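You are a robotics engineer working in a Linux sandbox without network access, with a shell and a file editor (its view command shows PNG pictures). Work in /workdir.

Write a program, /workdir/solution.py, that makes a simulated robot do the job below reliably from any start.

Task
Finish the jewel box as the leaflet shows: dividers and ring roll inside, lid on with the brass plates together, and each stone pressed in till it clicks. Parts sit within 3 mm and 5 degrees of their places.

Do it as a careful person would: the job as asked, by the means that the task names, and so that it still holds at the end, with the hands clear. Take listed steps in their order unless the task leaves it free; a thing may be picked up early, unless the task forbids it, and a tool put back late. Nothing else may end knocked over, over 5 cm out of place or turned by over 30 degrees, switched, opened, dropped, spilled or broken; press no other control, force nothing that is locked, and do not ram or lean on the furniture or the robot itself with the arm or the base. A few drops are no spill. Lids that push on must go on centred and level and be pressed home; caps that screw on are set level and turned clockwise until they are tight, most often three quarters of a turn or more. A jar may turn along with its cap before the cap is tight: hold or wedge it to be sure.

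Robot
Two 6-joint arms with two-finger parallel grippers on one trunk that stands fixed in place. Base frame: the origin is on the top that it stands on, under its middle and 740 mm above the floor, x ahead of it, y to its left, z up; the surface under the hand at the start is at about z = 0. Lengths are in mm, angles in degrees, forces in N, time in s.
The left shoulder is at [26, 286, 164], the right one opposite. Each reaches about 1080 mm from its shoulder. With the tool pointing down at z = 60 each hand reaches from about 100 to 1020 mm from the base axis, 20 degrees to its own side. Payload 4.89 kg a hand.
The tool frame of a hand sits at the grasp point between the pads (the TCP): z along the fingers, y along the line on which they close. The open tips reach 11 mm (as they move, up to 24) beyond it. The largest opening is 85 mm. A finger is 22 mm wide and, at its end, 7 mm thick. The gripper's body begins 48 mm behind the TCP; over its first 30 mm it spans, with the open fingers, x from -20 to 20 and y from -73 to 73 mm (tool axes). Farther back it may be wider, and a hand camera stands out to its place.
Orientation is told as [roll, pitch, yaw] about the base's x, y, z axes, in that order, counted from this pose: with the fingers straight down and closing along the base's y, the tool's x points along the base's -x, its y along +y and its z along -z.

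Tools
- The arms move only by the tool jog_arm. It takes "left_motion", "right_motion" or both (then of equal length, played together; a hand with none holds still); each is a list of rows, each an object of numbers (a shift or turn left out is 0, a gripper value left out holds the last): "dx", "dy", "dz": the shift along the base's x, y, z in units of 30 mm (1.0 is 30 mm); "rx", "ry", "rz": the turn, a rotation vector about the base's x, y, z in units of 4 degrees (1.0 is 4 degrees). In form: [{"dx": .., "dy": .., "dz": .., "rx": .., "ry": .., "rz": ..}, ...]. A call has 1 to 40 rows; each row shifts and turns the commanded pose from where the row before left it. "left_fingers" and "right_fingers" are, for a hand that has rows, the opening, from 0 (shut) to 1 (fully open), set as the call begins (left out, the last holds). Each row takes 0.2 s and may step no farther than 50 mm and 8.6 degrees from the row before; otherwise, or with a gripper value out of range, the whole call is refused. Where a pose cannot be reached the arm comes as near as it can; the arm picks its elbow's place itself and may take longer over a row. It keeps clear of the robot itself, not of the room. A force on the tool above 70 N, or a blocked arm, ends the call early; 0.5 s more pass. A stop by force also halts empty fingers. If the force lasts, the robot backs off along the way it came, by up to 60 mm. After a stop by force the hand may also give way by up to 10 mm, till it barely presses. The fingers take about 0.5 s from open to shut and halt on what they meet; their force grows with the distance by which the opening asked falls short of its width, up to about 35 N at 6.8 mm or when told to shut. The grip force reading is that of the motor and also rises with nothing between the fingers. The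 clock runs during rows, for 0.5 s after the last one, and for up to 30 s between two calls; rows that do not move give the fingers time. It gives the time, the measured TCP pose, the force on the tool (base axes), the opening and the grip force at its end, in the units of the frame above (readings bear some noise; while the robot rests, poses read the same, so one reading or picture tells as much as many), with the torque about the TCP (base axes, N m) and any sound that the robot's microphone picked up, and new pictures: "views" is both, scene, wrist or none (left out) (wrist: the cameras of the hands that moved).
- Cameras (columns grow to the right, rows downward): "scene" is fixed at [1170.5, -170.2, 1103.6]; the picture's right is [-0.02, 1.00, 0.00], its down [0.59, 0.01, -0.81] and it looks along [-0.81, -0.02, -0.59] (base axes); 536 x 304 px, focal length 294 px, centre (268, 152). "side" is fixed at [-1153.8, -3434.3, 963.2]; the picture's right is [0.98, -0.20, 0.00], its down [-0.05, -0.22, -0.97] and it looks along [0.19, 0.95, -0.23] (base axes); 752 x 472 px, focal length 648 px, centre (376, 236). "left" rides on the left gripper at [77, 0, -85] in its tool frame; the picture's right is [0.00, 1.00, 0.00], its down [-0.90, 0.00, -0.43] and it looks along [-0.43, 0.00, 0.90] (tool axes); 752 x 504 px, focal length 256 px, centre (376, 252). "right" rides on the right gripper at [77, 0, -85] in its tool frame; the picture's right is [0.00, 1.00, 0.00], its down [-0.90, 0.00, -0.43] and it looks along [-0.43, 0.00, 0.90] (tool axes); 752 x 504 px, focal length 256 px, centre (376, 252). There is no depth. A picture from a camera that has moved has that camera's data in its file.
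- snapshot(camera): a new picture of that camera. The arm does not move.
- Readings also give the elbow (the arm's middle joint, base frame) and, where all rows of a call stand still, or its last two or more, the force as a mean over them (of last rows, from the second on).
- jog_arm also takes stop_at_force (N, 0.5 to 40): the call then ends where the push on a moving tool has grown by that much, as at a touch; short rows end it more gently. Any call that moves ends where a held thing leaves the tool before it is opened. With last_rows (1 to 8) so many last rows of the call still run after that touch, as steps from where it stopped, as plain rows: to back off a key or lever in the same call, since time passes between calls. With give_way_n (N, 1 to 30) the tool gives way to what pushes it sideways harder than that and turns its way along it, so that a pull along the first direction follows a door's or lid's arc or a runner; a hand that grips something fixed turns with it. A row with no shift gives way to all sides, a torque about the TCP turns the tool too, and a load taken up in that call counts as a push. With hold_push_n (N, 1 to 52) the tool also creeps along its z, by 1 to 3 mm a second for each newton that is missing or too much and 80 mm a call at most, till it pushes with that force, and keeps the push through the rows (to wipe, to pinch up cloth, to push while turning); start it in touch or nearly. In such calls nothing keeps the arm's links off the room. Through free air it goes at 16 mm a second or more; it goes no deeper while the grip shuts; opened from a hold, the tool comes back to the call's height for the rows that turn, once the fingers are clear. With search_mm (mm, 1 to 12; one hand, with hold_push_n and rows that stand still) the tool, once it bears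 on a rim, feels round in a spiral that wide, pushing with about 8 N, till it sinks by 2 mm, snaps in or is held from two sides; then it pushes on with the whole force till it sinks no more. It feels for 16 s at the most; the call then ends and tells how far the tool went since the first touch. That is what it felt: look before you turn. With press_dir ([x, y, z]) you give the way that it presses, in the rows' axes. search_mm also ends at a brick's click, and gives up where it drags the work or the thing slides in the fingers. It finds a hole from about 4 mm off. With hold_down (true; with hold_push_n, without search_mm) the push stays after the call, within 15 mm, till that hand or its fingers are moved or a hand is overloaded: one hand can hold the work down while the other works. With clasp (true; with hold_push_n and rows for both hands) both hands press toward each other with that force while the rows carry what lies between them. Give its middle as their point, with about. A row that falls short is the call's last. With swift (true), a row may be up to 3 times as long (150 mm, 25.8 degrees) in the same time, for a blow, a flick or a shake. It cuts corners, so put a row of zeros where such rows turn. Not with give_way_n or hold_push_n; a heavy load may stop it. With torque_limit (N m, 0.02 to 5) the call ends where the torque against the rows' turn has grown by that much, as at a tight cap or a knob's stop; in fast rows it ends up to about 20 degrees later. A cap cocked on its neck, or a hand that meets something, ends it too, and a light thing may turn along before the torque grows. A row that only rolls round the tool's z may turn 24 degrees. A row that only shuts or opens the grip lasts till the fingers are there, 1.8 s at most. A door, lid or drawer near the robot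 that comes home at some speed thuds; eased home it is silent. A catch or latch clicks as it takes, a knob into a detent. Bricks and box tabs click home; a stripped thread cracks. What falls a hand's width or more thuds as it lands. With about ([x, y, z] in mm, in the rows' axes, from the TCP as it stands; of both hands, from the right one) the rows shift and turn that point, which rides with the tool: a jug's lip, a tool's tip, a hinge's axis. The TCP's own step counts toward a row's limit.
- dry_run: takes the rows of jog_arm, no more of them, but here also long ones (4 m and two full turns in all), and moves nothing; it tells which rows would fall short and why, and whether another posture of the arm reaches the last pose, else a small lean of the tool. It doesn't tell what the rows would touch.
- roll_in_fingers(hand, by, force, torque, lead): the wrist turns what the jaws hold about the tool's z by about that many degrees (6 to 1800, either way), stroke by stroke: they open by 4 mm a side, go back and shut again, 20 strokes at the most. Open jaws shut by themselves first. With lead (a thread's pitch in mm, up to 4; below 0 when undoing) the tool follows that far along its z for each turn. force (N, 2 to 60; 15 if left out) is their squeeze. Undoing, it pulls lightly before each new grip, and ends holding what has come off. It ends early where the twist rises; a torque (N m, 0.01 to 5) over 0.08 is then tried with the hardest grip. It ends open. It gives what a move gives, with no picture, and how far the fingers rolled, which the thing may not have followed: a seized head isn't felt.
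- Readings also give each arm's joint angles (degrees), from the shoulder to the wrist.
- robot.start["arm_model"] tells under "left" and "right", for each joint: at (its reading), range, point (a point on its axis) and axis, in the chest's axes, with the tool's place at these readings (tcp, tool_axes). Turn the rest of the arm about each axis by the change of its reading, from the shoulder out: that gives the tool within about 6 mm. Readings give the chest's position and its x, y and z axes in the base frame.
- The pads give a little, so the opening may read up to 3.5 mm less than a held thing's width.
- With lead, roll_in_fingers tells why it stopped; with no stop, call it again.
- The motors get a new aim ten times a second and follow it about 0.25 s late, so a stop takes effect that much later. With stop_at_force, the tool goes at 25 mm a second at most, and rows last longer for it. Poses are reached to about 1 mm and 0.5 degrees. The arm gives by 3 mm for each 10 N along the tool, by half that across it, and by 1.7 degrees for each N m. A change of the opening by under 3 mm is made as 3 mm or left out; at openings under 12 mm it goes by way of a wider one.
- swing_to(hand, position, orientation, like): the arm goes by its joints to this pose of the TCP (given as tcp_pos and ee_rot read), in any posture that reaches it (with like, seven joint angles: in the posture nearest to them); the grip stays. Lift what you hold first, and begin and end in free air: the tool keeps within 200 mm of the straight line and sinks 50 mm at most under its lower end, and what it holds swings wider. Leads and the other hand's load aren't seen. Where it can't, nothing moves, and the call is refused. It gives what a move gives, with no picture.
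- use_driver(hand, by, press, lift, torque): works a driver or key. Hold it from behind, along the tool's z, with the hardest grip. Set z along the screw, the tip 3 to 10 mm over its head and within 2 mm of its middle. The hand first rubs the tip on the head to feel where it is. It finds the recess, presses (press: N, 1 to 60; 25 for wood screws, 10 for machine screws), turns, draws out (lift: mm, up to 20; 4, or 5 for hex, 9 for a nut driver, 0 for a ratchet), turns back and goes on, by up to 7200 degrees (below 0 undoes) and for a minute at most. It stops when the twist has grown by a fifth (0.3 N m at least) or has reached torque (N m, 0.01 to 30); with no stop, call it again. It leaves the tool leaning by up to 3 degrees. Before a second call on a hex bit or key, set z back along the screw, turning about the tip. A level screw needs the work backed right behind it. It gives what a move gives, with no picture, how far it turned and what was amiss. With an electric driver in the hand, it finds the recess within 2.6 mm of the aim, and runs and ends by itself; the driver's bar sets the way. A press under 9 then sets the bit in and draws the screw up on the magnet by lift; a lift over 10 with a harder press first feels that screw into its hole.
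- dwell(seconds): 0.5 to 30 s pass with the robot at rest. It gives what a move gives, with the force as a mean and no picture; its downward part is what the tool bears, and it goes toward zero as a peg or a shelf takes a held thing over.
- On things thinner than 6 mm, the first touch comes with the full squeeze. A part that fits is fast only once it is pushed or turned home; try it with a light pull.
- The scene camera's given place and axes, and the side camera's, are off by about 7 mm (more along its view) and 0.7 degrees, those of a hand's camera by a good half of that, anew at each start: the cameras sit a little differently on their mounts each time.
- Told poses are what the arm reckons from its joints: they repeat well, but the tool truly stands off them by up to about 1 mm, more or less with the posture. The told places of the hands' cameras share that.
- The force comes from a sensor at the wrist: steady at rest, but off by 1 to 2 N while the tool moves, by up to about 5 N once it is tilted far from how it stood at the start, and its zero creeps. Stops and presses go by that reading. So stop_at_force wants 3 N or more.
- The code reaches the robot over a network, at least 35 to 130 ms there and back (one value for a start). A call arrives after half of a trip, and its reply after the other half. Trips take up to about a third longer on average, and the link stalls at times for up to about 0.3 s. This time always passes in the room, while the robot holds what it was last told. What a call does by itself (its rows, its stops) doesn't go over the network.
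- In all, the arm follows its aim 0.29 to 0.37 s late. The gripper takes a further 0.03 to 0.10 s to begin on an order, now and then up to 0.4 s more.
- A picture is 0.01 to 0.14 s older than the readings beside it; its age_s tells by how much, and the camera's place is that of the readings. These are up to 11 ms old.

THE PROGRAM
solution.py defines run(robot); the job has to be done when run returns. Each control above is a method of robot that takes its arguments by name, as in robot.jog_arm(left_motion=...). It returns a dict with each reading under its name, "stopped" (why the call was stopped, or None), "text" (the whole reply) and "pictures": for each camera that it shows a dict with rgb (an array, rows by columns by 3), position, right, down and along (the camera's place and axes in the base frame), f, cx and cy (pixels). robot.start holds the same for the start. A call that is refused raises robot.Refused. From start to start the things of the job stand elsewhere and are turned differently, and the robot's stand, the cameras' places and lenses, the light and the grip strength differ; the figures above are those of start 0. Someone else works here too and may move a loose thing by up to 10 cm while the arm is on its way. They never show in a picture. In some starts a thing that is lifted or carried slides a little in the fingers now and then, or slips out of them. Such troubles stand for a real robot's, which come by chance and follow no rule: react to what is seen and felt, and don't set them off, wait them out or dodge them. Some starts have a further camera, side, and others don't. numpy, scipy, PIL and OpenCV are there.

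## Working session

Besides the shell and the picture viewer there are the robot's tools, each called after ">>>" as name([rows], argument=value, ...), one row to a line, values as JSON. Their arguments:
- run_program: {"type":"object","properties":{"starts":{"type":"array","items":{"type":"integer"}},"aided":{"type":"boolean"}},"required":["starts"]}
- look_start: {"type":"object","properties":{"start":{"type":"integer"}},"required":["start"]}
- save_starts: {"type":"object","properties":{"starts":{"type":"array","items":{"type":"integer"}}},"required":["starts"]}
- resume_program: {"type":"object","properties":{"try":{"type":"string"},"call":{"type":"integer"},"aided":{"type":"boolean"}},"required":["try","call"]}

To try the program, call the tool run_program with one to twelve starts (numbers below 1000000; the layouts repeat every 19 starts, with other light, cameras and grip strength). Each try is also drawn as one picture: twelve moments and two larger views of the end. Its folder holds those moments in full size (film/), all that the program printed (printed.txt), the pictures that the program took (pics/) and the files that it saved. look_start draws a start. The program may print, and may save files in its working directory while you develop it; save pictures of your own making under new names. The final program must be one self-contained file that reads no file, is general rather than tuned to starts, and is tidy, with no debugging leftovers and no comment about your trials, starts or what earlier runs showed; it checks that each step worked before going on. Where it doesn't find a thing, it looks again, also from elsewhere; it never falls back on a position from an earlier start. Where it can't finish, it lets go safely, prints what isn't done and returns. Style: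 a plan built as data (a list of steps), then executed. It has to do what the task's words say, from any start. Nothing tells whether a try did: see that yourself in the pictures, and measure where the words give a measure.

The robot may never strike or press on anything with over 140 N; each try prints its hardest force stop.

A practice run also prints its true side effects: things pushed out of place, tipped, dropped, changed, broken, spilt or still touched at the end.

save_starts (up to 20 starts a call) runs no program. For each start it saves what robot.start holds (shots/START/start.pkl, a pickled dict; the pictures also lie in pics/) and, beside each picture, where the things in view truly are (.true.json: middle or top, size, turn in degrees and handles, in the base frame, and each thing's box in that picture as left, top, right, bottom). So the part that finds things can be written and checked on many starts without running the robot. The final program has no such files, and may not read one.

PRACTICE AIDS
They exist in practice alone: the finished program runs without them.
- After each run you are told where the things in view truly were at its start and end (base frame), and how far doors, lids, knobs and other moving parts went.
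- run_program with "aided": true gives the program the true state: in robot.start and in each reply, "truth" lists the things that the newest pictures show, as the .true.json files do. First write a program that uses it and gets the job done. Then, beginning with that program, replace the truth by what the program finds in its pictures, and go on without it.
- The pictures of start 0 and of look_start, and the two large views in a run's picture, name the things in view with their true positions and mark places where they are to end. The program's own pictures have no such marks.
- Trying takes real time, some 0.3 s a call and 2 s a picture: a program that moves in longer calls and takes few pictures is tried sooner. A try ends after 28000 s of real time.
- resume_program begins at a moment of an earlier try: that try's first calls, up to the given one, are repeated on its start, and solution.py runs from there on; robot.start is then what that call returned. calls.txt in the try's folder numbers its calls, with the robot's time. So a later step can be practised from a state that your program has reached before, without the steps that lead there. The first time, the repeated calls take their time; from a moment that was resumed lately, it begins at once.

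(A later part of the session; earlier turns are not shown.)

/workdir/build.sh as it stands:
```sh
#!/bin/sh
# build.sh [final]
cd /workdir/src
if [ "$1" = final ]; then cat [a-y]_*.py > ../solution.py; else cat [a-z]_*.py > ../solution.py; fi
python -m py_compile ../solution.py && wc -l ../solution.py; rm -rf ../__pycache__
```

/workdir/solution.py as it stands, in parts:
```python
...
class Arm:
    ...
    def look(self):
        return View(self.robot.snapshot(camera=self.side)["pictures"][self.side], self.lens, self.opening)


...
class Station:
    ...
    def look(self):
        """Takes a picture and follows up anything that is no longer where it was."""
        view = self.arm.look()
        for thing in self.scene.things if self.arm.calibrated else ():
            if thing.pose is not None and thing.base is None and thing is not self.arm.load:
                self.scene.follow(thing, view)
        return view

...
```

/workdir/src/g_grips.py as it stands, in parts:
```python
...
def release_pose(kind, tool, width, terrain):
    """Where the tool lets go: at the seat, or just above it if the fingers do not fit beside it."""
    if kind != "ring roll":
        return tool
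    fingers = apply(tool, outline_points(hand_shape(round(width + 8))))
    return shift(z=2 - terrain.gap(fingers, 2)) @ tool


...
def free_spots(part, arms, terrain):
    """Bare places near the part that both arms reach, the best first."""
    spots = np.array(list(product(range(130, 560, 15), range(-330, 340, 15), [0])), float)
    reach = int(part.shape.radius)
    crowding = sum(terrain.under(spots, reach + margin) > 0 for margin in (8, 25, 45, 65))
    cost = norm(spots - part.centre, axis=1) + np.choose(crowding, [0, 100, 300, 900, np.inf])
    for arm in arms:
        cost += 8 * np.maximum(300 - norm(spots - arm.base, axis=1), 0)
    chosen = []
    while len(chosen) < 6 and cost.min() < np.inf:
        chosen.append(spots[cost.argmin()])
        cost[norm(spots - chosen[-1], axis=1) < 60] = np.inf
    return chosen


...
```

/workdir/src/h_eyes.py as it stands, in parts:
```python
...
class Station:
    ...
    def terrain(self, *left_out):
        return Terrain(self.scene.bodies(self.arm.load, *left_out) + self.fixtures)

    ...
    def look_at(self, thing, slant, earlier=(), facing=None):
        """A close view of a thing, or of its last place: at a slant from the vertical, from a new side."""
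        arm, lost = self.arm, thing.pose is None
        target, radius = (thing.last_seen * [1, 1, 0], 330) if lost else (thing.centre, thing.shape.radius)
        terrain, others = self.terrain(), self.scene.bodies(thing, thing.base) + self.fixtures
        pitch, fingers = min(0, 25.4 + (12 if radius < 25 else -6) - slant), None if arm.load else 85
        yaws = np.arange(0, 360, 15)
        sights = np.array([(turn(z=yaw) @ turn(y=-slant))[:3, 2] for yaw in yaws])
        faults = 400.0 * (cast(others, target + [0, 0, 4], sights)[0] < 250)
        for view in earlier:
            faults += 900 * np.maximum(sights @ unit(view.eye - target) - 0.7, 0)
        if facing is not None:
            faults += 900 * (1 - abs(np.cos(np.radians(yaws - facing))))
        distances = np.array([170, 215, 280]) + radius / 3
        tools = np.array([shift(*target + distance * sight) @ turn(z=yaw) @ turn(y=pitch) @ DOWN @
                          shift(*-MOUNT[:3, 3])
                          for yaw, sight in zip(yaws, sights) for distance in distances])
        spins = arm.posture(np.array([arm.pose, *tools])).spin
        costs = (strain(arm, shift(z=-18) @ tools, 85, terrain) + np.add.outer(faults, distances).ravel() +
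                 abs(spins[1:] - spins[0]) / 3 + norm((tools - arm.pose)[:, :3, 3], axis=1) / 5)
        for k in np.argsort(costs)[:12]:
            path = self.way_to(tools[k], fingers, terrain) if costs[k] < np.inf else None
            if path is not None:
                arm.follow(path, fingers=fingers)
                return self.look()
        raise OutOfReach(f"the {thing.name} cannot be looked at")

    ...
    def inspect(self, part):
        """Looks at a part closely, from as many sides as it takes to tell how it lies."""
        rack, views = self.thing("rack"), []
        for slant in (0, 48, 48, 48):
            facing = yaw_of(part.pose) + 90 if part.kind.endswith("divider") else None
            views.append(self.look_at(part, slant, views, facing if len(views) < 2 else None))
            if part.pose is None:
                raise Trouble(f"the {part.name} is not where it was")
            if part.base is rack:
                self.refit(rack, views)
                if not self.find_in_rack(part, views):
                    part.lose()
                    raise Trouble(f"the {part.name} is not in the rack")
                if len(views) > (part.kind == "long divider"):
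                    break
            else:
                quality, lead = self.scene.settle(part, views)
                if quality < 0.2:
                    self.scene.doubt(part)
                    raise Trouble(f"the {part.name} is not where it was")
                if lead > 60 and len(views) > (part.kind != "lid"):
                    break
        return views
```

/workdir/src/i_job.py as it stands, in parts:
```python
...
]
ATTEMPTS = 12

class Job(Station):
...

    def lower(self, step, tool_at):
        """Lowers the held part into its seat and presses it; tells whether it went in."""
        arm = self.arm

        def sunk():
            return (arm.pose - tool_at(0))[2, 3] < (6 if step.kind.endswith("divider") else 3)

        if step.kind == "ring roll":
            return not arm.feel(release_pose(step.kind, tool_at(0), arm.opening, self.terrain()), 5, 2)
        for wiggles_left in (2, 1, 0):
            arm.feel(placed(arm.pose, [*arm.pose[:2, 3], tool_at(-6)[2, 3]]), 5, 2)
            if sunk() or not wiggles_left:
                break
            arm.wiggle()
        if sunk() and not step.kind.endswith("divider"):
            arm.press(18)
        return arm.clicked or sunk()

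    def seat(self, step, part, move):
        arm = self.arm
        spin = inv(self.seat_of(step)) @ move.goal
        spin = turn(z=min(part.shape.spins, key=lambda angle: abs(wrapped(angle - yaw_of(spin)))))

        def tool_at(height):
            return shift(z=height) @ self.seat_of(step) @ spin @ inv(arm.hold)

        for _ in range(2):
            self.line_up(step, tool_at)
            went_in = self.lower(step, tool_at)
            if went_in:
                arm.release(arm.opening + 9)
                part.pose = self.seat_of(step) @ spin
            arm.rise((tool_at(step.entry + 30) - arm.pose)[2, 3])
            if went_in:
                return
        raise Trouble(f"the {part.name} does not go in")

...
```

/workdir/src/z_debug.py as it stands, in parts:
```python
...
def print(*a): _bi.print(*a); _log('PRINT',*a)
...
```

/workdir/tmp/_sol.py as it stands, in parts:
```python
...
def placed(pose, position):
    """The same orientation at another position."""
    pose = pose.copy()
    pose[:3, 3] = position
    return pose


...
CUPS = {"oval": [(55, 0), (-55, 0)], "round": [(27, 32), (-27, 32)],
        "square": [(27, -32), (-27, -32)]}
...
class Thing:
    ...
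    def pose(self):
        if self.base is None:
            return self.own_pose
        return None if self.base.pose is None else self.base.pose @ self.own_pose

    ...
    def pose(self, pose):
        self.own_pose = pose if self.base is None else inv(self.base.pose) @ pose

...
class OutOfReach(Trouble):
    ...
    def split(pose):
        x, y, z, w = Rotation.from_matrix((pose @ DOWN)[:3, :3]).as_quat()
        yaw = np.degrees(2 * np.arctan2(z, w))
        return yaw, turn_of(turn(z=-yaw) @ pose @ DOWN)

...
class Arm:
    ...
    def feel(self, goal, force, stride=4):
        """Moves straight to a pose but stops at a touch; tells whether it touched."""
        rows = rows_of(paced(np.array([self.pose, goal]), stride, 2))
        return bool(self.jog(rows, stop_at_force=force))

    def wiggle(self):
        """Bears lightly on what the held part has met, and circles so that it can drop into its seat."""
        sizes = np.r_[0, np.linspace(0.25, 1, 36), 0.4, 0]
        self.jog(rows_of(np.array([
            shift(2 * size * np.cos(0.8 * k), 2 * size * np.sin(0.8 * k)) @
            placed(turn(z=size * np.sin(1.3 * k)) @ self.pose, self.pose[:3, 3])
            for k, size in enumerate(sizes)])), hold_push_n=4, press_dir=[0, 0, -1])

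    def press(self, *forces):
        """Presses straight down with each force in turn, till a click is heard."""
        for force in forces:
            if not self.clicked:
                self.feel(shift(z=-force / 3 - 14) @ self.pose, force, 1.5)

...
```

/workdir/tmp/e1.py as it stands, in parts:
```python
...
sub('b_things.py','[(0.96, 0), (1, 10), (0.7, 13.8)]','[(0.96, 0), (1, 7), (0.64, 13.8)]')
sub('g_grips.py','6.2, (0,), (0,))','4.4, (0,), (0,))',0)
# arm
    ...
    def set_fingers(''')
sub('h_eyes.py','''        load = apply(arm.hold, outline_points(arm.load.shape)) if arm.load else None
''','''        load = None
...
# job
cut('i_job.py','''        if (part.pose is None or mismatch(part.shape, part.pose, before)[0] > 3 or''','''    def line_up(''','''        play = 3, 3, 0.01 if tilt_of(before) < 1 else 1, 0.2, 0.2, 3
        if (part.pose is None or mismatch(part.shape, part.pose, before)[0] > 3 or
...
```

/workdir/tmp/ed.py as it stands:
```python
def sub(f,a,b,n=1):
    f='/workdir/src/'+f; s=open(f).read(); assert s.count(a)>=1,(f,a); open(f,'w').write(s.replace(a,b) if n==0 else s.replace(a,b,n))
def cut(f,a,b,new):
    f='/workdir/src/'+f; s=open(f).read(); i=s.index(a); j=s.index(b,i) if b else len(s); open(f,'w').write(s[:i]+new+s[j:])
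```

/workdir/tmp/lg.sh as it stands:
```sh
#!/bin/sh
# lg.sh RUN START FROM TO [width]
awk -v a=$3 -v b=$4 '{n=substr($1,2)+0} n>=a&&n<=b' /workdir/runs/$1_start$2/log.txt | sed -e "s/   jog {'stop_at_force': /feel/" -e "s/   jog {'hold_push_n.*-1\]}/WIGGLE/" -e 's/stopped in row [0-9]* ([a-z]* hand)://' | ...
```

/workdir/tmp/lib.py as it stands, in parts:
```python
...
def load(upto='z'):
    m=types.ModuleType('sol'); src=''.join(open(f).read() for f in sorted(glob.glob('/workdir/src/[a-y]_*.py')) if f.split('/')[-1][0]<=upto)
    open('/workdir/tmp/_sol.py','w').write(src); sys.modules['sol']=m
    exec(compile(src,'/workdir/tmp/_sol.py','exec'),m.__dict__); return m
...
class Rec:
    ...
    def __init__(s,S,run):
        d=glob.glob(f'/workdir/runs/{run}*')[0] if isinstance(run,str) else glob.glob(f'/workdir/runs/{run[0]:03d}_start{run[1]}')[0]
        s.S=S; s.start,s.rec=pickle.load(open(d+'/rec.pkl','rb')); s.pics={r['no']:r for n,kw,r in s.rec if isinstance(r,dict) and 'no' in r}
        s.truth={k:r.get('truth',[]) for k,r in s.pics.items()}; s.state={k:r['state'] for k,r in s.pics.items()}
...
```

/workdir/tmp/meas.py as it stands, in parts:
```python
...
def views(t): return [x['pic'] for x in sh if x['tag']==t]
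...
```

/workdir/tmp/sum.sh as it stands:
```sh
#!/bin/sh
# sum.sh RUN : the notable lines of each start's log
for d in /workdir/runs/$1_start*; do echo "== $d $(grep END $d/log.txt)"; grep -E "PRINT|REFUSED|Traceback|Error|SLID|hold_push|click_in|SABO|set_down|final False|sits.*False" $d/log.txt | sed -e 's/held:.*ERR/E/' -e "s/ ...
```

```bash
cd /workdir/tmp; python - <<'E'
from ed import *
cut('i_job.py','''    def lower(self''','''    def seat(self''','''    def lower(self, step, tool_at):
        """Lowers the held part into its seat and presses it; tells whether it went in."""
        arm = self.arm

        def sunk():
            return (arm.pose - tool_at(0))[2, 3] < min(0.65 * step.entry, 8)

        if step.kind == "ring roll":
            return not arm.feel(release_pose(step.kind, tool_at(0), arm.opening, self.terrain()), 5, 2)
        for wiggled in (False, True, True):
            if wiggled:
                arm.wiggle()
            if not arm.feel(placed(arm.pose, [*arm.pose[:2, 3], tool_at(-7)[2, 3]]), 5, 2):
                return False
            if (step.kind == "lid" and sunk()) or (step.kind in CUPS and (sunk() or wiggled)):
                arm.press(18)
            if arm.clicked or sunk():
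                return True
        return False

''')
sub('i_job.py','ATTEMPTS = 12','ATTEMPTS = 20')
sub('h_eyes.py','''            views.append(self.look_at(part, slant, views, facing if len(views) < 2 else None))
''','''            try:
                views.append(self.look_at(part, slant, views, facing if len(views) < 2 else None))
            except OutOfReach:
                if len(views) < 2:
                    raise
                break
''')
sub('h_eyes.py','lead > 60','lead > 100')
sub('h_eyes.py','np.argsort(costs)[:12]:','np.argsort(costs)[:24]:')
sub('g_grips.py','''    for arm in arms:
        cost += 8''','''    cost += 4 * np.maximum(220 - norm(spots, axis=1), 0)
    for arm in arms:
        cost += 8''')
E
cd ..; ./build.sh
```

```text
1947 ../solution.py
```

>>> run_program(starts=[2,3,5,6,7,10,11], aided=true)

```text
start 2: the program ran to its end; ended at 523 s after 318 calls; force stops 0; side effects: none; picture: runs/016_start2/film.png
truly, at the start (base frame, mm): jewel box middle [241.0, 176.0, 21.0], turned -49.0 degrees; short divider middle [416.0, 146.0, 17.0], turned -77.0 degrees; long divider middle [466.0, 158.0, 17.0], turned -77.0 degrees; ring roll middle [270.0, -42.0, 12.0], turned 106.0 degrees; jewel box lid middle [418.0, -220.0, 23.0], turned -86.0 degrees; oval stone middle [437.0, 16.0, 8.0], turned 32.0 degrees; oval stone middle [336.0, -411.0, 8.0], turned -53.0 degrees; round stone middle [449.0, -73.0, 8.0], turned -5.0 degrees; round stone middle [351.0, -13.0, 8.0], turned -171.0 degrees; square stone middle [266.0, -291.0, 13.0], turned -72.0 degrees; square stone middle [310.0, -351.0, 7.0], turned -156.0 degrees; leaflet middle [613.0, -40.0, 133.0], turned -89.0 degrees; divider rack middle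 [441.0, 152.0, 6.0], turned -77.0 degrees; stone board middle [218.0, -220.0, 3.0], turned -93.0 degrees
truly, at the end (base frame, mm): jewel box middle [241.0, 176.0, 21.0], turned -49.0 degrees; short divider middle [227.0, 193.0, 21.0], turned 41.0 degrees; long divider middle [242.0, 176.0, 21.0], turned -49.0 degrees; ring roll middle [277.0, 173.0, 20.0], turned 131.0 degrees; jewel box lid middle [241.0, 176.0, 58.0], turned -49.0 degrees; oval stone middle [278.0, 134.0, 60.0], turned 131.0 degrees; oval stone middle [205.0, 217.0, 60.0], turned -46.0 degrees; round stone middle [247.0, 217.0, 60.0], turned 28.0 degrees; round stone middle [283.0, 177.0, 60.0], turned -160.0 degrees; square stone middle [235.0, 134.0, 59.0], turned -49.0 degrees; square stone middle [199.0, 175.0, 59.0], turned -49.0 degrees; candle cup middle [355.0, -840.0, 189.0], turned -90.0 degrees; drip pan middle [355.0, -840.0, 170.0], turned -90.0 degrees; scrap tray middle [415.0, -640.0, 11.0], turned -90.0 degrees; purple cone bead middle [355.0, -840.0, 153.0], turned -90.0 degrees; leaflet middle [617.0, -840.0, 133.0], turned -90.0 degrees
square: the square stone slipped out of the fingers
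The box is finished.

start 3: the program ran to its end; ended at 586 s after 343 calls; force stops 0; side effects: none; picture: runs/016_start3/film.png
truly, at the start (base frame, mm): jewel box middle [195.0, 176.0, 21.0], turned 93.0 degrees; short divider middle [324.0, 39.0, 17.0], turned -104.0 degrees; long divider middle [374.0, 26.0, 17.0], turned -104.0 degrees; ring roll middle [206.0, -17.0, 12.0], turned 32.0 degrees; jewel box lid middle [420.0, -261.0, 23.0], turned 95.0 degrees; oval stone middle [339.0, -80.0, 8.0], turned 14.0 degrees; round stone middle [151.0, -222.0, 8.0], turned -10.0 degrees; square stone middle [449.0, -55.0, 7.0], turned 152.0 degrees; square stone middle [357.0, -144.0, 7.0], turned -53.0 degrees; leaflet middle [605.0, -32.0, 133.0], turned -87.0 degrees; divider rack middle [349.0, 32.0, 6.0], turned -104.0 degrees; scrap tray middle [415.0, -690.0, 11.0], turned -90.0 degrees
truly, at the end (base frame, mm): jewel box middle [197.0, 178.0, 21.0], turned 94.0 degrees; short divider middle [198.0, 156.0, 21.0], turned 4.0 degrees; long divider middle [197.0, 177.0, 21.0], turned 94.0 degrees; ring roll middle [170.0, 203.0, 20.0], turned 96.0 degrees; jewel box lid middle [197.0, 178.0, 58.0], turned 95.0 degrees; oval stone middle [193.0, 233.0, 60.0], turned 95.0 degrees; oval stone middle [201.0, 123.0, 60.0], turned 95.0 degrees; round stone middle [163.0, 202.0, 60.0], turned 31.0 degrees; round stone middle [167.0, 149.0, 60.0], turned 159.0 degrees; square stone middle [227.0, 208.0, 59.0], turned -176.0 degrees; square stone middle [231.0, 154.0, 59.0], turned 5.0 degrees
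The box is finished.

start 5: the program ran to its end; ended at 414 s after 270 calls; force stops 0; side effects: none; picture: runs/016_start5/film.png
truly, at the start (base frame, mm): jewel box middle [166.0, 167.0, 21.0], turned -3.0 degrees; short divider middle [320.0, 352.0, 17.0], turned -122.0 degrees; long divider middle [364.0, 324.0, 17.0], turned -122.0 degrees; ring roll middle [456.0, 109.0, 12.0], turned -118.0 degrees; jewel box lid middle [512.0, -250.0, 23.0], turned 75.0 degrees; oval stone middle [396.0, -19.0, 8.0], turned 124.0 degrees; oval stone middle [211.0, 26.0, 8.0], turned 80.0 degrees; round stone middle [244.0, -269.0, 8.0], turned -92.0 degrees; round stone middle [275.0, 9.0, 8.0], turned -137.0 degrees; square stone middle [456.0, 5.0, 7.0], turned 143.0 degrees; square stone middle [350.0, 142.0, 7.0], turned -31.0 degrees; leaflet middle [617.0, 80.0, 133.0], turned -90.0 degrees; divider rack middle [342.0, 338.0, 6.0], turned -122.0 degrees; stone board middle [273.0, -140.0, 3.0], turned -90.0 degrees
truly, at the end (base frame, mm): jewel box middle [166.0, 167.0, 21.0], turned -3.0 degrees; short divider middle [144.0, 167.0, 21.0], turned 87.0 degrees; long divider middle [167.0, 166.0, 21.0], turned -2.0 degrees; ring roll middle [194.0, 190.0, 20.0], turned 177.0 degrees; jewel box lid middle [167.0, 166.0, 58.0], turned -3.0 degrees; oval stone middle [112.0, 168.0, 60.0], turned 0.0 degrees; oval stone middle [222.0, 164.0, 60.0], turned -3.0 degrees; round stone middle [141.0, 199.0, 60.0], turned -60.0 degrees; round stone middle [195.0, 197.0, 60.0], turned -116.0 degrees; square stone middle [138.0, 135.0, 59.0], turned 88.0 degrees; square stone middle [192.0, 133.0, 59.0], turned -2.0 degrees; divider rack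 middle [342.0, 338.0, 6.0], turned -122.0 degrees
The box is finished.

start 6: the program ran to its end; ended at 420 s after 286 calls; force stops 0; side effects: none; picture: runs/016_start6/film.png
truly, at the start (base frame, mm): jewel box middle [415.0, 44.0, 21.0], turned -82.0 degrees; short divider middle [353.0, 246.0, 17.0], turned -68.0 degrees; long divider middle [401.0, 265.0, 17.0], turned -68.0 degrees; ring roll middle [318.0, 429.0, 12.0], turned 75.0 degrees; jewel box lid middle [449.0, -158.0, 23.0], turned 85.0 degrees; oval stone middle [203.0, 183.0, 8.0], turned -140.0 degrees; oval stone middle [205.0, -68.0, 14.0], turned 67.0 degrees; round stone middle [306.0, 56.0, 8.0], turned -114.0 degrees; square stone middle [309.0, 162.0, 7.0], turned -37.0 degrees; leaflet middle [613.0, 158.0, 133.0], turned -89.0 degrees; divider rack middle [377.0, 255.0, 6.0], turned -68.0 degrees
truly, at the end (base frame, mm): jewel box middle [416.0, 44.0, 21.0], turned -82.0 degrees; short divider middle [413.0, 66.0, 21.0], turned 8.0 degrees; long divider middle [416.0, 44.0, 21.0], turned -82.0 degrees; ring roll middle [445.0, 21.0, 20.0], turned 98.0 degrees; jewel box lid middle [416.0, 44.0, 58.0], turned -82.0 degrees; oval stone middle [409.0, 98.0, 60.0], turned -82.0 degrees; oval stone middle [424.0, -11.0, 60.0], turned 96.0 degrees; round stone middle [444.0, 75.0, 60.0], turned 92.0 degrees; round stone middle [452.0, 21.0, 60.0], turned -101.0 degrees; square stone middle [381.0, 66.0, 59.0], turned 8.0 degrees; square stone middle [388.0, 13.0, 59.0], turned -82.0 degrees
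ring roll: the ring roll is not where it was
The box is finished.

start 7: the program ran to its end; ended at 515 s after 339 calls; force stops 0; side effects: none; picture: runs/016_start7/film.png
truly, at the start (base frame, mm): jewel box middle [195.0, -28.0, 21.0], turned 4.0 degrees; short divider middle [385.0, 218.0, 17.0], turned -94.0 degrees; long divider middle [436.0, 214.0, 17.0], turned -94.0 degrees; ring roll middle [258.0, 228.0, 12.0], turned 105.0 degrees; jewel box lid middle [417.0, -270.0, 23.0], turned -81.0 degrees; oval stone middle [348.0, -130.0, 8.0], turned 1.0 degrees; oval stone middle [282.0, -357.0, 14.0], turned 122.0 degrees; round stone middle [324.0, -42.0, 8.0], turned -9.0 degrees; round stone middle [481.0, 20.0, 8.0], turned -172.0 degrees; leaflet middle [617.0, -20.0, 133.0], turned -90.0 degrees; divider rack middle [410.0, 216.0, 6.0], turned -94.0 degrees; stone board middle [260.0, -270.0, 3.0], turned -90.0 degrees
truly, at the end (base frame, mm): jewel box middle [196.0, -30.0, 21.0], turned 4.0 degrees; short divider middle [174.0, -32.0, 21.0], turned -86.0 degrees; long divider middle [195.0, -30.0, 21.0], turned 4.0 degrees; ring roll middle [220.0, -3.0, 20.0], turned -176.0 degrees; jewel box lid middle [196.0, -30.0, 58.0], turned 4.0 degrees; oval stone middle [141.0, -34.0, 60.0], turned -175.0 degrees; round stone middle [220.0, 3.0, 60.0], turned -9.0 degrees; round stone middle [166.0, 0.0, 60.0], turned 162.0 degrees; square stone middle [171.0, -64.0, 59.0], turned 4.0 degrees; square stone middle [225.0, -60.0, 59.0], turned 5.0 degrees; candle cup middle [355.0, -840.0, 189.0], turned -90.0 degrees; drip pan middle [355.0, -840.0, 170.0], turned -90.0 degrees; scrap tray middle [415.0, -640.0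, 11.0], turned -90.0 degrees; purple cone bead middle [355.0, -840.0, 153.0], turned -90.0 degrees; leaflet middle [617.0, -840.0, 133.0], turned -90.0 degrees; cracked bead middle [285.0, -680.0, 15.0], turned -90.0 degrees
The box is finished.

start 10: the program ran to its end; ended at 602 s after 368 calls; force stops 0; side effects: none; picture: runs/016_start10/film.png
truly, at the start (base frame, mm): jewel box middle [170.0, 86.0, 21.0], turned 21.0 degrees; short divider middle [363.0, 221.0, 17.0], turned -75.0 degrees; long divider middle [413.0, 235.0, 17.0], turned -75.0 degrees; ring roll middle [230.0, 267.0, 12.0], turned 41.0 degrees; jewel box lid middle [342.0, 33.0, 23.0], turned -91.0 degrees; oval stone middle [458.0, -153.0, 8.0], turned 129.0 degrees; oval stone middle [351.0, -295.0, 11.0], turned 156.0 degrees; square stone middle [377.0, -382.0, 7.0], turned 94.0 degrees; leaflet middle [611.0, -65.0, 133.0], turned -88.0 degrees; stone board middle [305.0, -192.0, 3.0], turned -91.0 degrees; divider rack middle [388.0, 228.0, 6.0], turned -75.0 degrees
truly, at the end (base frame, mm): jewel box middle [169.0, 85.0, 21.0], turned 21.0 degrees; long divider middle [168.0, 85.0, 21.0], turned 21.0 degrees; jewel box lid middle [169.0, 86.0, 58.0], turned 21.0 degrees; oval stone middle [220.0, 105.0, 60.0], turned -157.0 degrees; oval stone middle [118.0, 66.0, 60.0], turned -158.0 degrees; round stone middle [183.0, 125.0, 60.0], turned 10.0 degrees; round stone middle [132.0, 106.0, 60.0], turned -49.0 degrees; square stone middle [155.0, 46.0, 59.0], turned 111.0 degrees; square stone middle [206.0, 65.0, 59.0], turned -160.0 degrees
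round: the round stone cannot be looked at
The box is finished.

start 11: the program ran to its end; ended at 559 s after 357 calls; force stops 0; side effects: none; picture: runs/016_start11/film.png
truly, at the start (base frame, mm): jewel box middle [161.0, 128.0, 21.0], turned 3.0 degrees; short divider middle [267.0, 293.0, 17.0], turned -72.0 degrees; long divider middle [317.0, 309.0, 17.0], turned -72.0 degrees; ring roll middle [384.0, 123.0, 12.0], turned -41.0 degrees; jewel box lid middle [377.0, -51.0, 23.0], turned -112.0 degrees; oval stone middle [101.0, -33.0, 8.0], turned -170.0 degrees; round stone middle [348.0, -215.0, 8.0], turned 76.0 degrees; round stone middle [426.0, 240.0, 8.0], turned -50.0 degrees; square stone middle [101.0, -164.0, 7.0], turned 171.0 degrees; leaflet middle [567.0, 130.0, 133.0], turned -90.0 degrees; divider rack middle [292.0, 301.0, 6.0], turned -72.0 degrees
truly, at the end (base frame, mm): jewel box middle [161.0, 128.0, 21.0], turned 3.0 degrees; short divider middle [139.0, 127.0, 21.0], turned -86.0 degrees; long divider middle [161.0, 128.0, 21.0], turned 4.0 degrees; ring roll middle [187.0, 155.0, 20.0], turned 3.0 degrees; jewel box lid middle [162.0, 128.0, 58.0], turned 3.0 degrees; oval stone middle [217.0, 131.0, 60.0], turned -178.0 degrees; oval stone middle [107.0, 124.0, 60.0], turned 5.0 degrees; round stone middle [133.0, 158.0, 60.0], turned 86.0 degrees; round stone middle [187.0, 161.0, 60.0], turned -84.0 degrees; square stone middle [137.0, 94.0, 59.0], turned -177.0 degrees; square stone middle [191.0, 97.0, 59.0], turned 4.0 degrees; candle cup middle [305.0, -690.0, 189.0], turned -90.0 degrees; drip pan middle [305.0, -690.0, 170.0], turned -90.0 degrees; leaflet middle [567.0, -690.0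, 133.0], turned -90.0 degrees; scrap tray middle [365.0, -490.0, 11.0], turned -90.0 degrees; candlestick foot middle [305.0, -690.0, 88.0], turned -90.0 degrees
lid: the fingers missed the lid
lid: the lid is not where it was
oval: the fingers missed the oval stone
The box is finished.
```

```bash
cd /workdir; ls runs | tail -8; tmp/sum.sh 016 150 22; ls runs/016_start2; head -c 600 runs/016_start2/calls.txt
```

```text
015_start9
016_start10
016_start11
016_start2
016_start3
016_start5
016_start6
016_start7
== /workdir/runs/016_start10 [368 p64 t602] END cpu 34 wall 571
[44 p11 t81]    SEARCH [149.5, 78.6, 48.1] F [-0.7, -0.8, 0.2] w 6.1   
[74 p16 t130]    SEARCH [183.3, 91.1, 56.1] F [-1.3, -1.3, 0.5] w 6.1   
[182 p37 t303] choose_move oval left cost 227 final False open 39 tooltilt 10
[195 p38 t327] set_down tooltilt 15
[216 p42 t357] PRINT round: the round stone cannot be looked at
[226 p44 t382] choose_move round right cost 230 final False open 38 tooltilt 11
[240 p45 t408] set_down tooltilt 30
[329 p59 t540] choose_move square left cost 229 final False open 37 tooltilt 15
[345 p60 t566] set_down tooltilt 15
[368 p64 t602] PRINT The box is finished.
== /workdir/runs/016_start11 [357 p65 t559] END cpu 34 wall 520
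[119 p24 t192] PRINT lid: the fingers missed the lid
[122 p25 t194] PRINT lid: the lid is not where it was
[158 p33 t239] choose_move oval left cost 430 final False open 49 tooltilt 45
[169 p34 t258] PRINT oval: the fingers missed the oval stone
[176 p36 t266] choose_move oval left cost 243 final False open 49 tooltilt 30
[187 p37 t288] set_down tooltilt 30
[357 p65 t559] PRINT The box is finished.
== /workdir/runs/016_start2 [318 p59 t523] END cpu 30 wall 492
[264 p50 t430] PRINT square: the square stone slipped out of the fingers
[318 p59 t523] PRINT The box is finished.
== /workdir/runs/016_start3 [343 p61 t586] END cpu 32 wall 539
[69 p16 t131]    SEARCH [194.8, 191.2, 62.7] F [-1.4, -0.1, 0.8] w 6.0   
[151 p33 t265] choose_move oval right cost 231 final False open 39 tooltilt 15
[162 p34 t287] set_down tooltilt 15
[248 p48 t432] choose_move round left cost 236 final False open 38 tooltilt 30
[259 p49 t455] set_down tooltilt 30
[343 p61 t586] PRINT The box is finished.
== /workdir/runs/016_start5 [270 p51 t414] END cpu 28 wall 420
[44 p11 t87]    SEARCH [144.1, 166.8, 44.2] F [-2.6, -1.1, 4.4] w 5.9   
[270 p51 t414] PRINT The box is finished.
== /workdir/runs/016_start6 [286 p55 t420] END cpu 31 wall 426
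[82 p19 t134] PRINT ring roll: the ring roll is not where it was
[169 p35 t256] click_in True
[286 p55 t420] PRINT The box is finished.
== /workdir/runs/016_start7 [339 p65 t515] END cpu 32 wall 480
[164 p33 t246] choose_move oval left cost 227 final False open 49 tooltilt 15
[175 p34 t267] set_down tooltilt 15
[264 p52 t407] choose_move square right cost 280 final False open 27 tooltilt 30
[275 p53 t431] set_down tooltilt 30
[339 p65 t515] PRINT The box is finished.
calls.txt
film
film.png
log.txt
pics
printed.txt
rec.pkl
solution.py
1 6.8 s jog_arm
2 8.1 s jog_arm
3 8.2 s dry_run
4 10.4 s jog_arm
5 10.5 s snapshot
6 10.7 s dry_run
7 14.0 s jog_arm
8 14.1 s snapshot
9 14.3 s dry_run
10 16.2 s jog_arm
11 16.3 s snapshot
12 16.5 s dry_run
13 19.2 s jog_arm
14 19.3 s snapshot
15 26.3 s dry_run
16 29.4 s jog_arm
17 29.5 s snapshot
18 29.7 s dry_run
19 33.7 s jog_arm
20 33.8 s snapshot
21 34.0 s dry_run
22 37.1 s jog_arm
23 37.2 s snapshot
24 37.4 s dry_run
25 45.3 s jog_arm
26 45.5 s snapshot
27 51.7 s dry_run
28 56.1 s jog_arm
29 56.2 s snapshot
30 56.5 s dry_run
31 60.1 s jog_arm
32 60.2 s snapshot
33 63.3 s jog_arm
34 64.7 
```

```bash
cd /workdir
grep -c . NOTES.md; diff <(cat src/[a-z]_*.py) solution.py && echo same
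```

```text
26
same
```

```bash
cd /workdir/tmp; cat > chk.py <<'E'
"""chk.py RUN : worst offsets from the truth of an aided run;  chk.py - : the same from pasted 'truly, at the end' lines"""
import sys,re,glob,pickle,numpy as np
SEAT={'short divider':([(-22,0)],90,180,21),'long divider':([(0,0)],0,360,21),'ring roll':([(26.5,25)],0,180,20),'jewel box lid':([(0,0)],0,360,58),
'oval stone':([(55,0),(-55,0)],0,180,60),'round stone':([(27,32),(-27,32)],0,1,60),'square stone':([(27,-32),(-27,-32)],0,90,59)}
def off(t,b):
    seats,yaw,sym,z=SEAT[t['name']]; a=np.radians(b['yaw']); d=np.subtract(t['centre'],b['centre'])[:2]; l=np.array([d@[np.cos(a),np.sin(a)],d@[-np.sin(a),np.cos(a)]])
    return min(np.hypot(np.linalg.norm(l-s),t['centre'][2]-z) for s in seats),abs((t['yaw']-b['yaw']-yaw+sym/2)%sym-sym/2)*(sym>1)
def show(tag,res): print(tag,' '.join(f"{k.split()[0] if 'lid' not in k else 'lid'}:"+'/'.join(f"{d:.1f},{a:.0f}"+'!'*int(d>3 or a>5) for d,a in v) for k,v in res.items()))
def table(tr):
    b=[t for t in tr if t['name']=='jewel box']; res={}
    for t in tr:
        if b and t['name'] in SEAT: res.setdefault(t['name'],[]).append(off(t,b[0]))
    return res
if sys.argv[1]=='-':
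    for l in sys.stdin:
        tr=[dict(name=n.strip(),centre=eval(c),yaw=float(y)) for n,c,y in re.findall(r'([a-z ]+) middle (\[.*?\]), turned (\S+)',l)]
        if tr: show(l.split()[0],table(tr))
else:
    for d in sorted(glob.glob(f'/workdir/runs/{sys.argv[1]}_start*')):
        res={}
        for n,kw,r in pickle.load(open(d+'/rec.pkl','rb'))[1]:
            if isinstance(r,dict) and r.get('truth') and 'no' in r: res.update(table(r['truth']))
        show(d[-8:],{k:[x for x in res.get(k,[]) if x[0]<15] for k in SEAT})
E
python chk.py 015; python chk.py 016; ./lg.sh 016 10 66 82; ./lg.sh 016 11 150 178; ./lg.sh 016 10 212 228
```

```text
5_start1 short:0.7,0 long:1.0,0 ring:0.6,0 lid:1.4,0 oval:1.3,2/0.9,2 round:1.6,0/1.2,0 square:1.3,0
_start12 short:1.0,0 long:1.0,0 ring:1.0,0 lid:0.0,0 oval:0.6,0/0.4,0 round:0.8,0/0.6,0 square:0.2,0
_start13 short:0.2,0 long:0.0,0 ring:0.7,1 lid:1.0,0 oval:1.7,0/1.5,1 round:1.5,0/1.8,0 square:
5_start4 short:0.9,0 long:1.0,0 ring:0.7,1 lid:1.0,0 oval:1.1,2/1.2,1 round:1.1,0/0.6,0 square:1.2,0
5_start8 short:0.9,1 long:0.0,0 ring:0.6,1 lid:1.0,0 oval:1.6,1/0.7,0 round:1.1,0/1.4,0 square:1.2,0
5_start9 short:0.6,0 long:1.0,0 ring:1.5,0 lid:1.0,0 oval:0.7,1/1.6,0 round:1.2,0/0.7,0 square:1.1,1
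_start10 short:1.0,0 long:1.0,0 ring:0.3,0 lid:0.0,0 oval:0.5,2/0.8,1 round:0.5,0/0.4,0 square:0.4,1
_start11 short:0.2,1 long:0.0,1 ring:0.9,0 lid:1.4,0 oval:1.4,1/1.5,2 round:0.8,0/0.8,0 square:1.4,0
6_start2 short:0.6,0 long:1.0,0 ring:0.5,0 lid:1.0,0 oval:1.0,0/0.5,3 round:0.7,0/1.2,0 square:1.6,0
6_start3 short:0.5,0 long:1.4,0 ring:0.8,2 lid:1.0,1 oval:0.2,1/1.2,1 round:1.1,0/1.3,0 square:0.2,0
6_start5 short:1.2,0 long:1.4,1 ring:0.6,0 lid:1.4,0 oval:1.3,3/1.1,0 round:1.4,0/0.7,0 square:1.0,1
6_start6 short:0.2,0 long:1.0,0 ring:0.6,0 lid:1.0,0 oval:0.6,0/0.8,2 round:0.8,0/0.5,0 square:1.2,0
6_start7 short:0.5,0 long:1.0,0 ring:0.7,0 lid:1.0,0 oval:0.9,0/0.2,1 round:0.7,0/0.8,0 square:0.2,1
[68 p16 t113] has_slid long divider 0.88  d 0.2 0.0 w6.1 held: [169.1, 85.2, 68.3] y20.9 T0.2 ERR [0.1, 0.2, 0.3] y-0.1 trueT1
[68 p16 t113] refit box 0.8 [169.7, 85.5, 21.0] y21.1 T0.0 ERR [-0.3, -0.5, -0.0] y0.1 trueT0
[73 p16 t122] feel5} [184.3, 91.3, 72.0] F [0.1, -0.2, 0.6] w 6.1  TOUCH  
[74 p16 t130] WIGGLE [183.3, 91.1, 56.1] F [-1.3, -1.3, 0.5] w 6.1   
[75 p16 t132] feel5} [183.3, 91.2, 47.0] F [-0.1, 0.0, 0.3] w 6.1  TOUCH  
[80 p17 t138] refit box 0.82 [168.8, 84.7, 21.0] y21.0 T0.0 ERR [-0.2, -0.3, -0.0] y-0.0 trueT0
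[80 p17 t138] refit long divider 0.94 [168.4, 84.8, 20.8] y20.8 T0.1 ERR [0.4, -0.2, -0.2] y-0.2 trueT0
[80 p17 t138] sits long divider True [0.5 0.1]
[80 p17 t138] perform long divider True ==========
[151 p31 t232] refit lid 0.76 [161.9, 127.4, 58.1] y3.2 T0.1 ERR [0.9, -0.6, 0.1] y0.2 trueT0
[151 p31 t232] sits lid True [0. 0.]
[151 p31 t232] perform lid True ==========
[154 p32 t236] settle oval v1 [1.   7.06] [101.7, -33.1, 8.3] y11.2 T180.0 ERR [0.7, -0.1, 0.3] y1.2 trueT0
[157 p33 t239] settle oval v2 [  0.96 175.48] [101.8, -33.0, 8.4] y11.6 T0.0 ERR [0.8, -0.0, 0.4] y1.6 trueT0
[158 p33 t239] choose_move oval left cost 430 final False open 49 tooltilt 45
[160 p34 t243] refit oval 0.71 [101.8, -33.2, 8.4] y11.5 T0.0 ERR [0.8, -0.2, 0.4] y1.5 trueT0
[162 p34 t247] feel8} [117.5, -30.1, 25.8] F [3.4, 0.3, 0.5] w 49.3   
[167 p34 t254]    jog {'left_fingers': 0.0} [117.8, -29.2, 26.9] F [2.8, 0.2, 0.2] w 0.0  the held thing left the tool; the commanded pose is now the measured o
[169 p34 t258] PRINT oval: the fingers missed the oval stone
[172 p35 t261] settle oval v1 [  0.68 257.12] [90.4, -36.5, 8.4] y133.0 T0.0 ERR [0.4, 0.5, 0.4] y-51.0 trueT0
[175 p36 t266] settle oval v2 [  0.97 330.57] [90.6, -37.6, 8.3] y5.7 T0.0 ERR [0.6, -0.6, 0.3] y1.7 trueT0
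[176 p36 t266] choose_move oval left cost 243 final False open 49 tooltilt 30
[178 p37 t269] refit oval 0.67 [90.6, -37.4, 8.4] y4.7 T0.0 ERR [0.6, -0.4, 0.4] y0.7 trueT0
[213 p42 t351] feel5} [117.5, 65.6, 82.5] F [0.2, 0.3, 2.0] w 22.1  TOUCH  
[214 p42 t354] feel18} [117.8, 65.2, 79.8] F [0.3, -0.1, 1.4] w 22.1  TOUCH  snap
[216 p42 t357] perform oval True ==========
[216 p42 t357] PRINT round: the round stone cannot be looked at
[222 p43 t378] settle round v1 [ 0.96 42.44] [238.5, -267.5, 11.3] y6.1 T30.0 ERR [1.5, -1.5, 0.3] y3.1 trueT24
[225 p44 t382] settle round v2 [  0.95 216.48] [236.4, -267.1, 11.8] y-3.9 T24.7 ERR [-0.6, -1.1, 0.8] y-6.9 trueT24
[226 p44 t382] choose_move round right cost 230 final False open 38 tooltilt 11
[228 p45 t387] refit round 0.74 [236.5, -267.1, 12.5] y-4.0 T24.7 ERR [-0.5, -1.1, 1.5] y-7.0 trueT24
```

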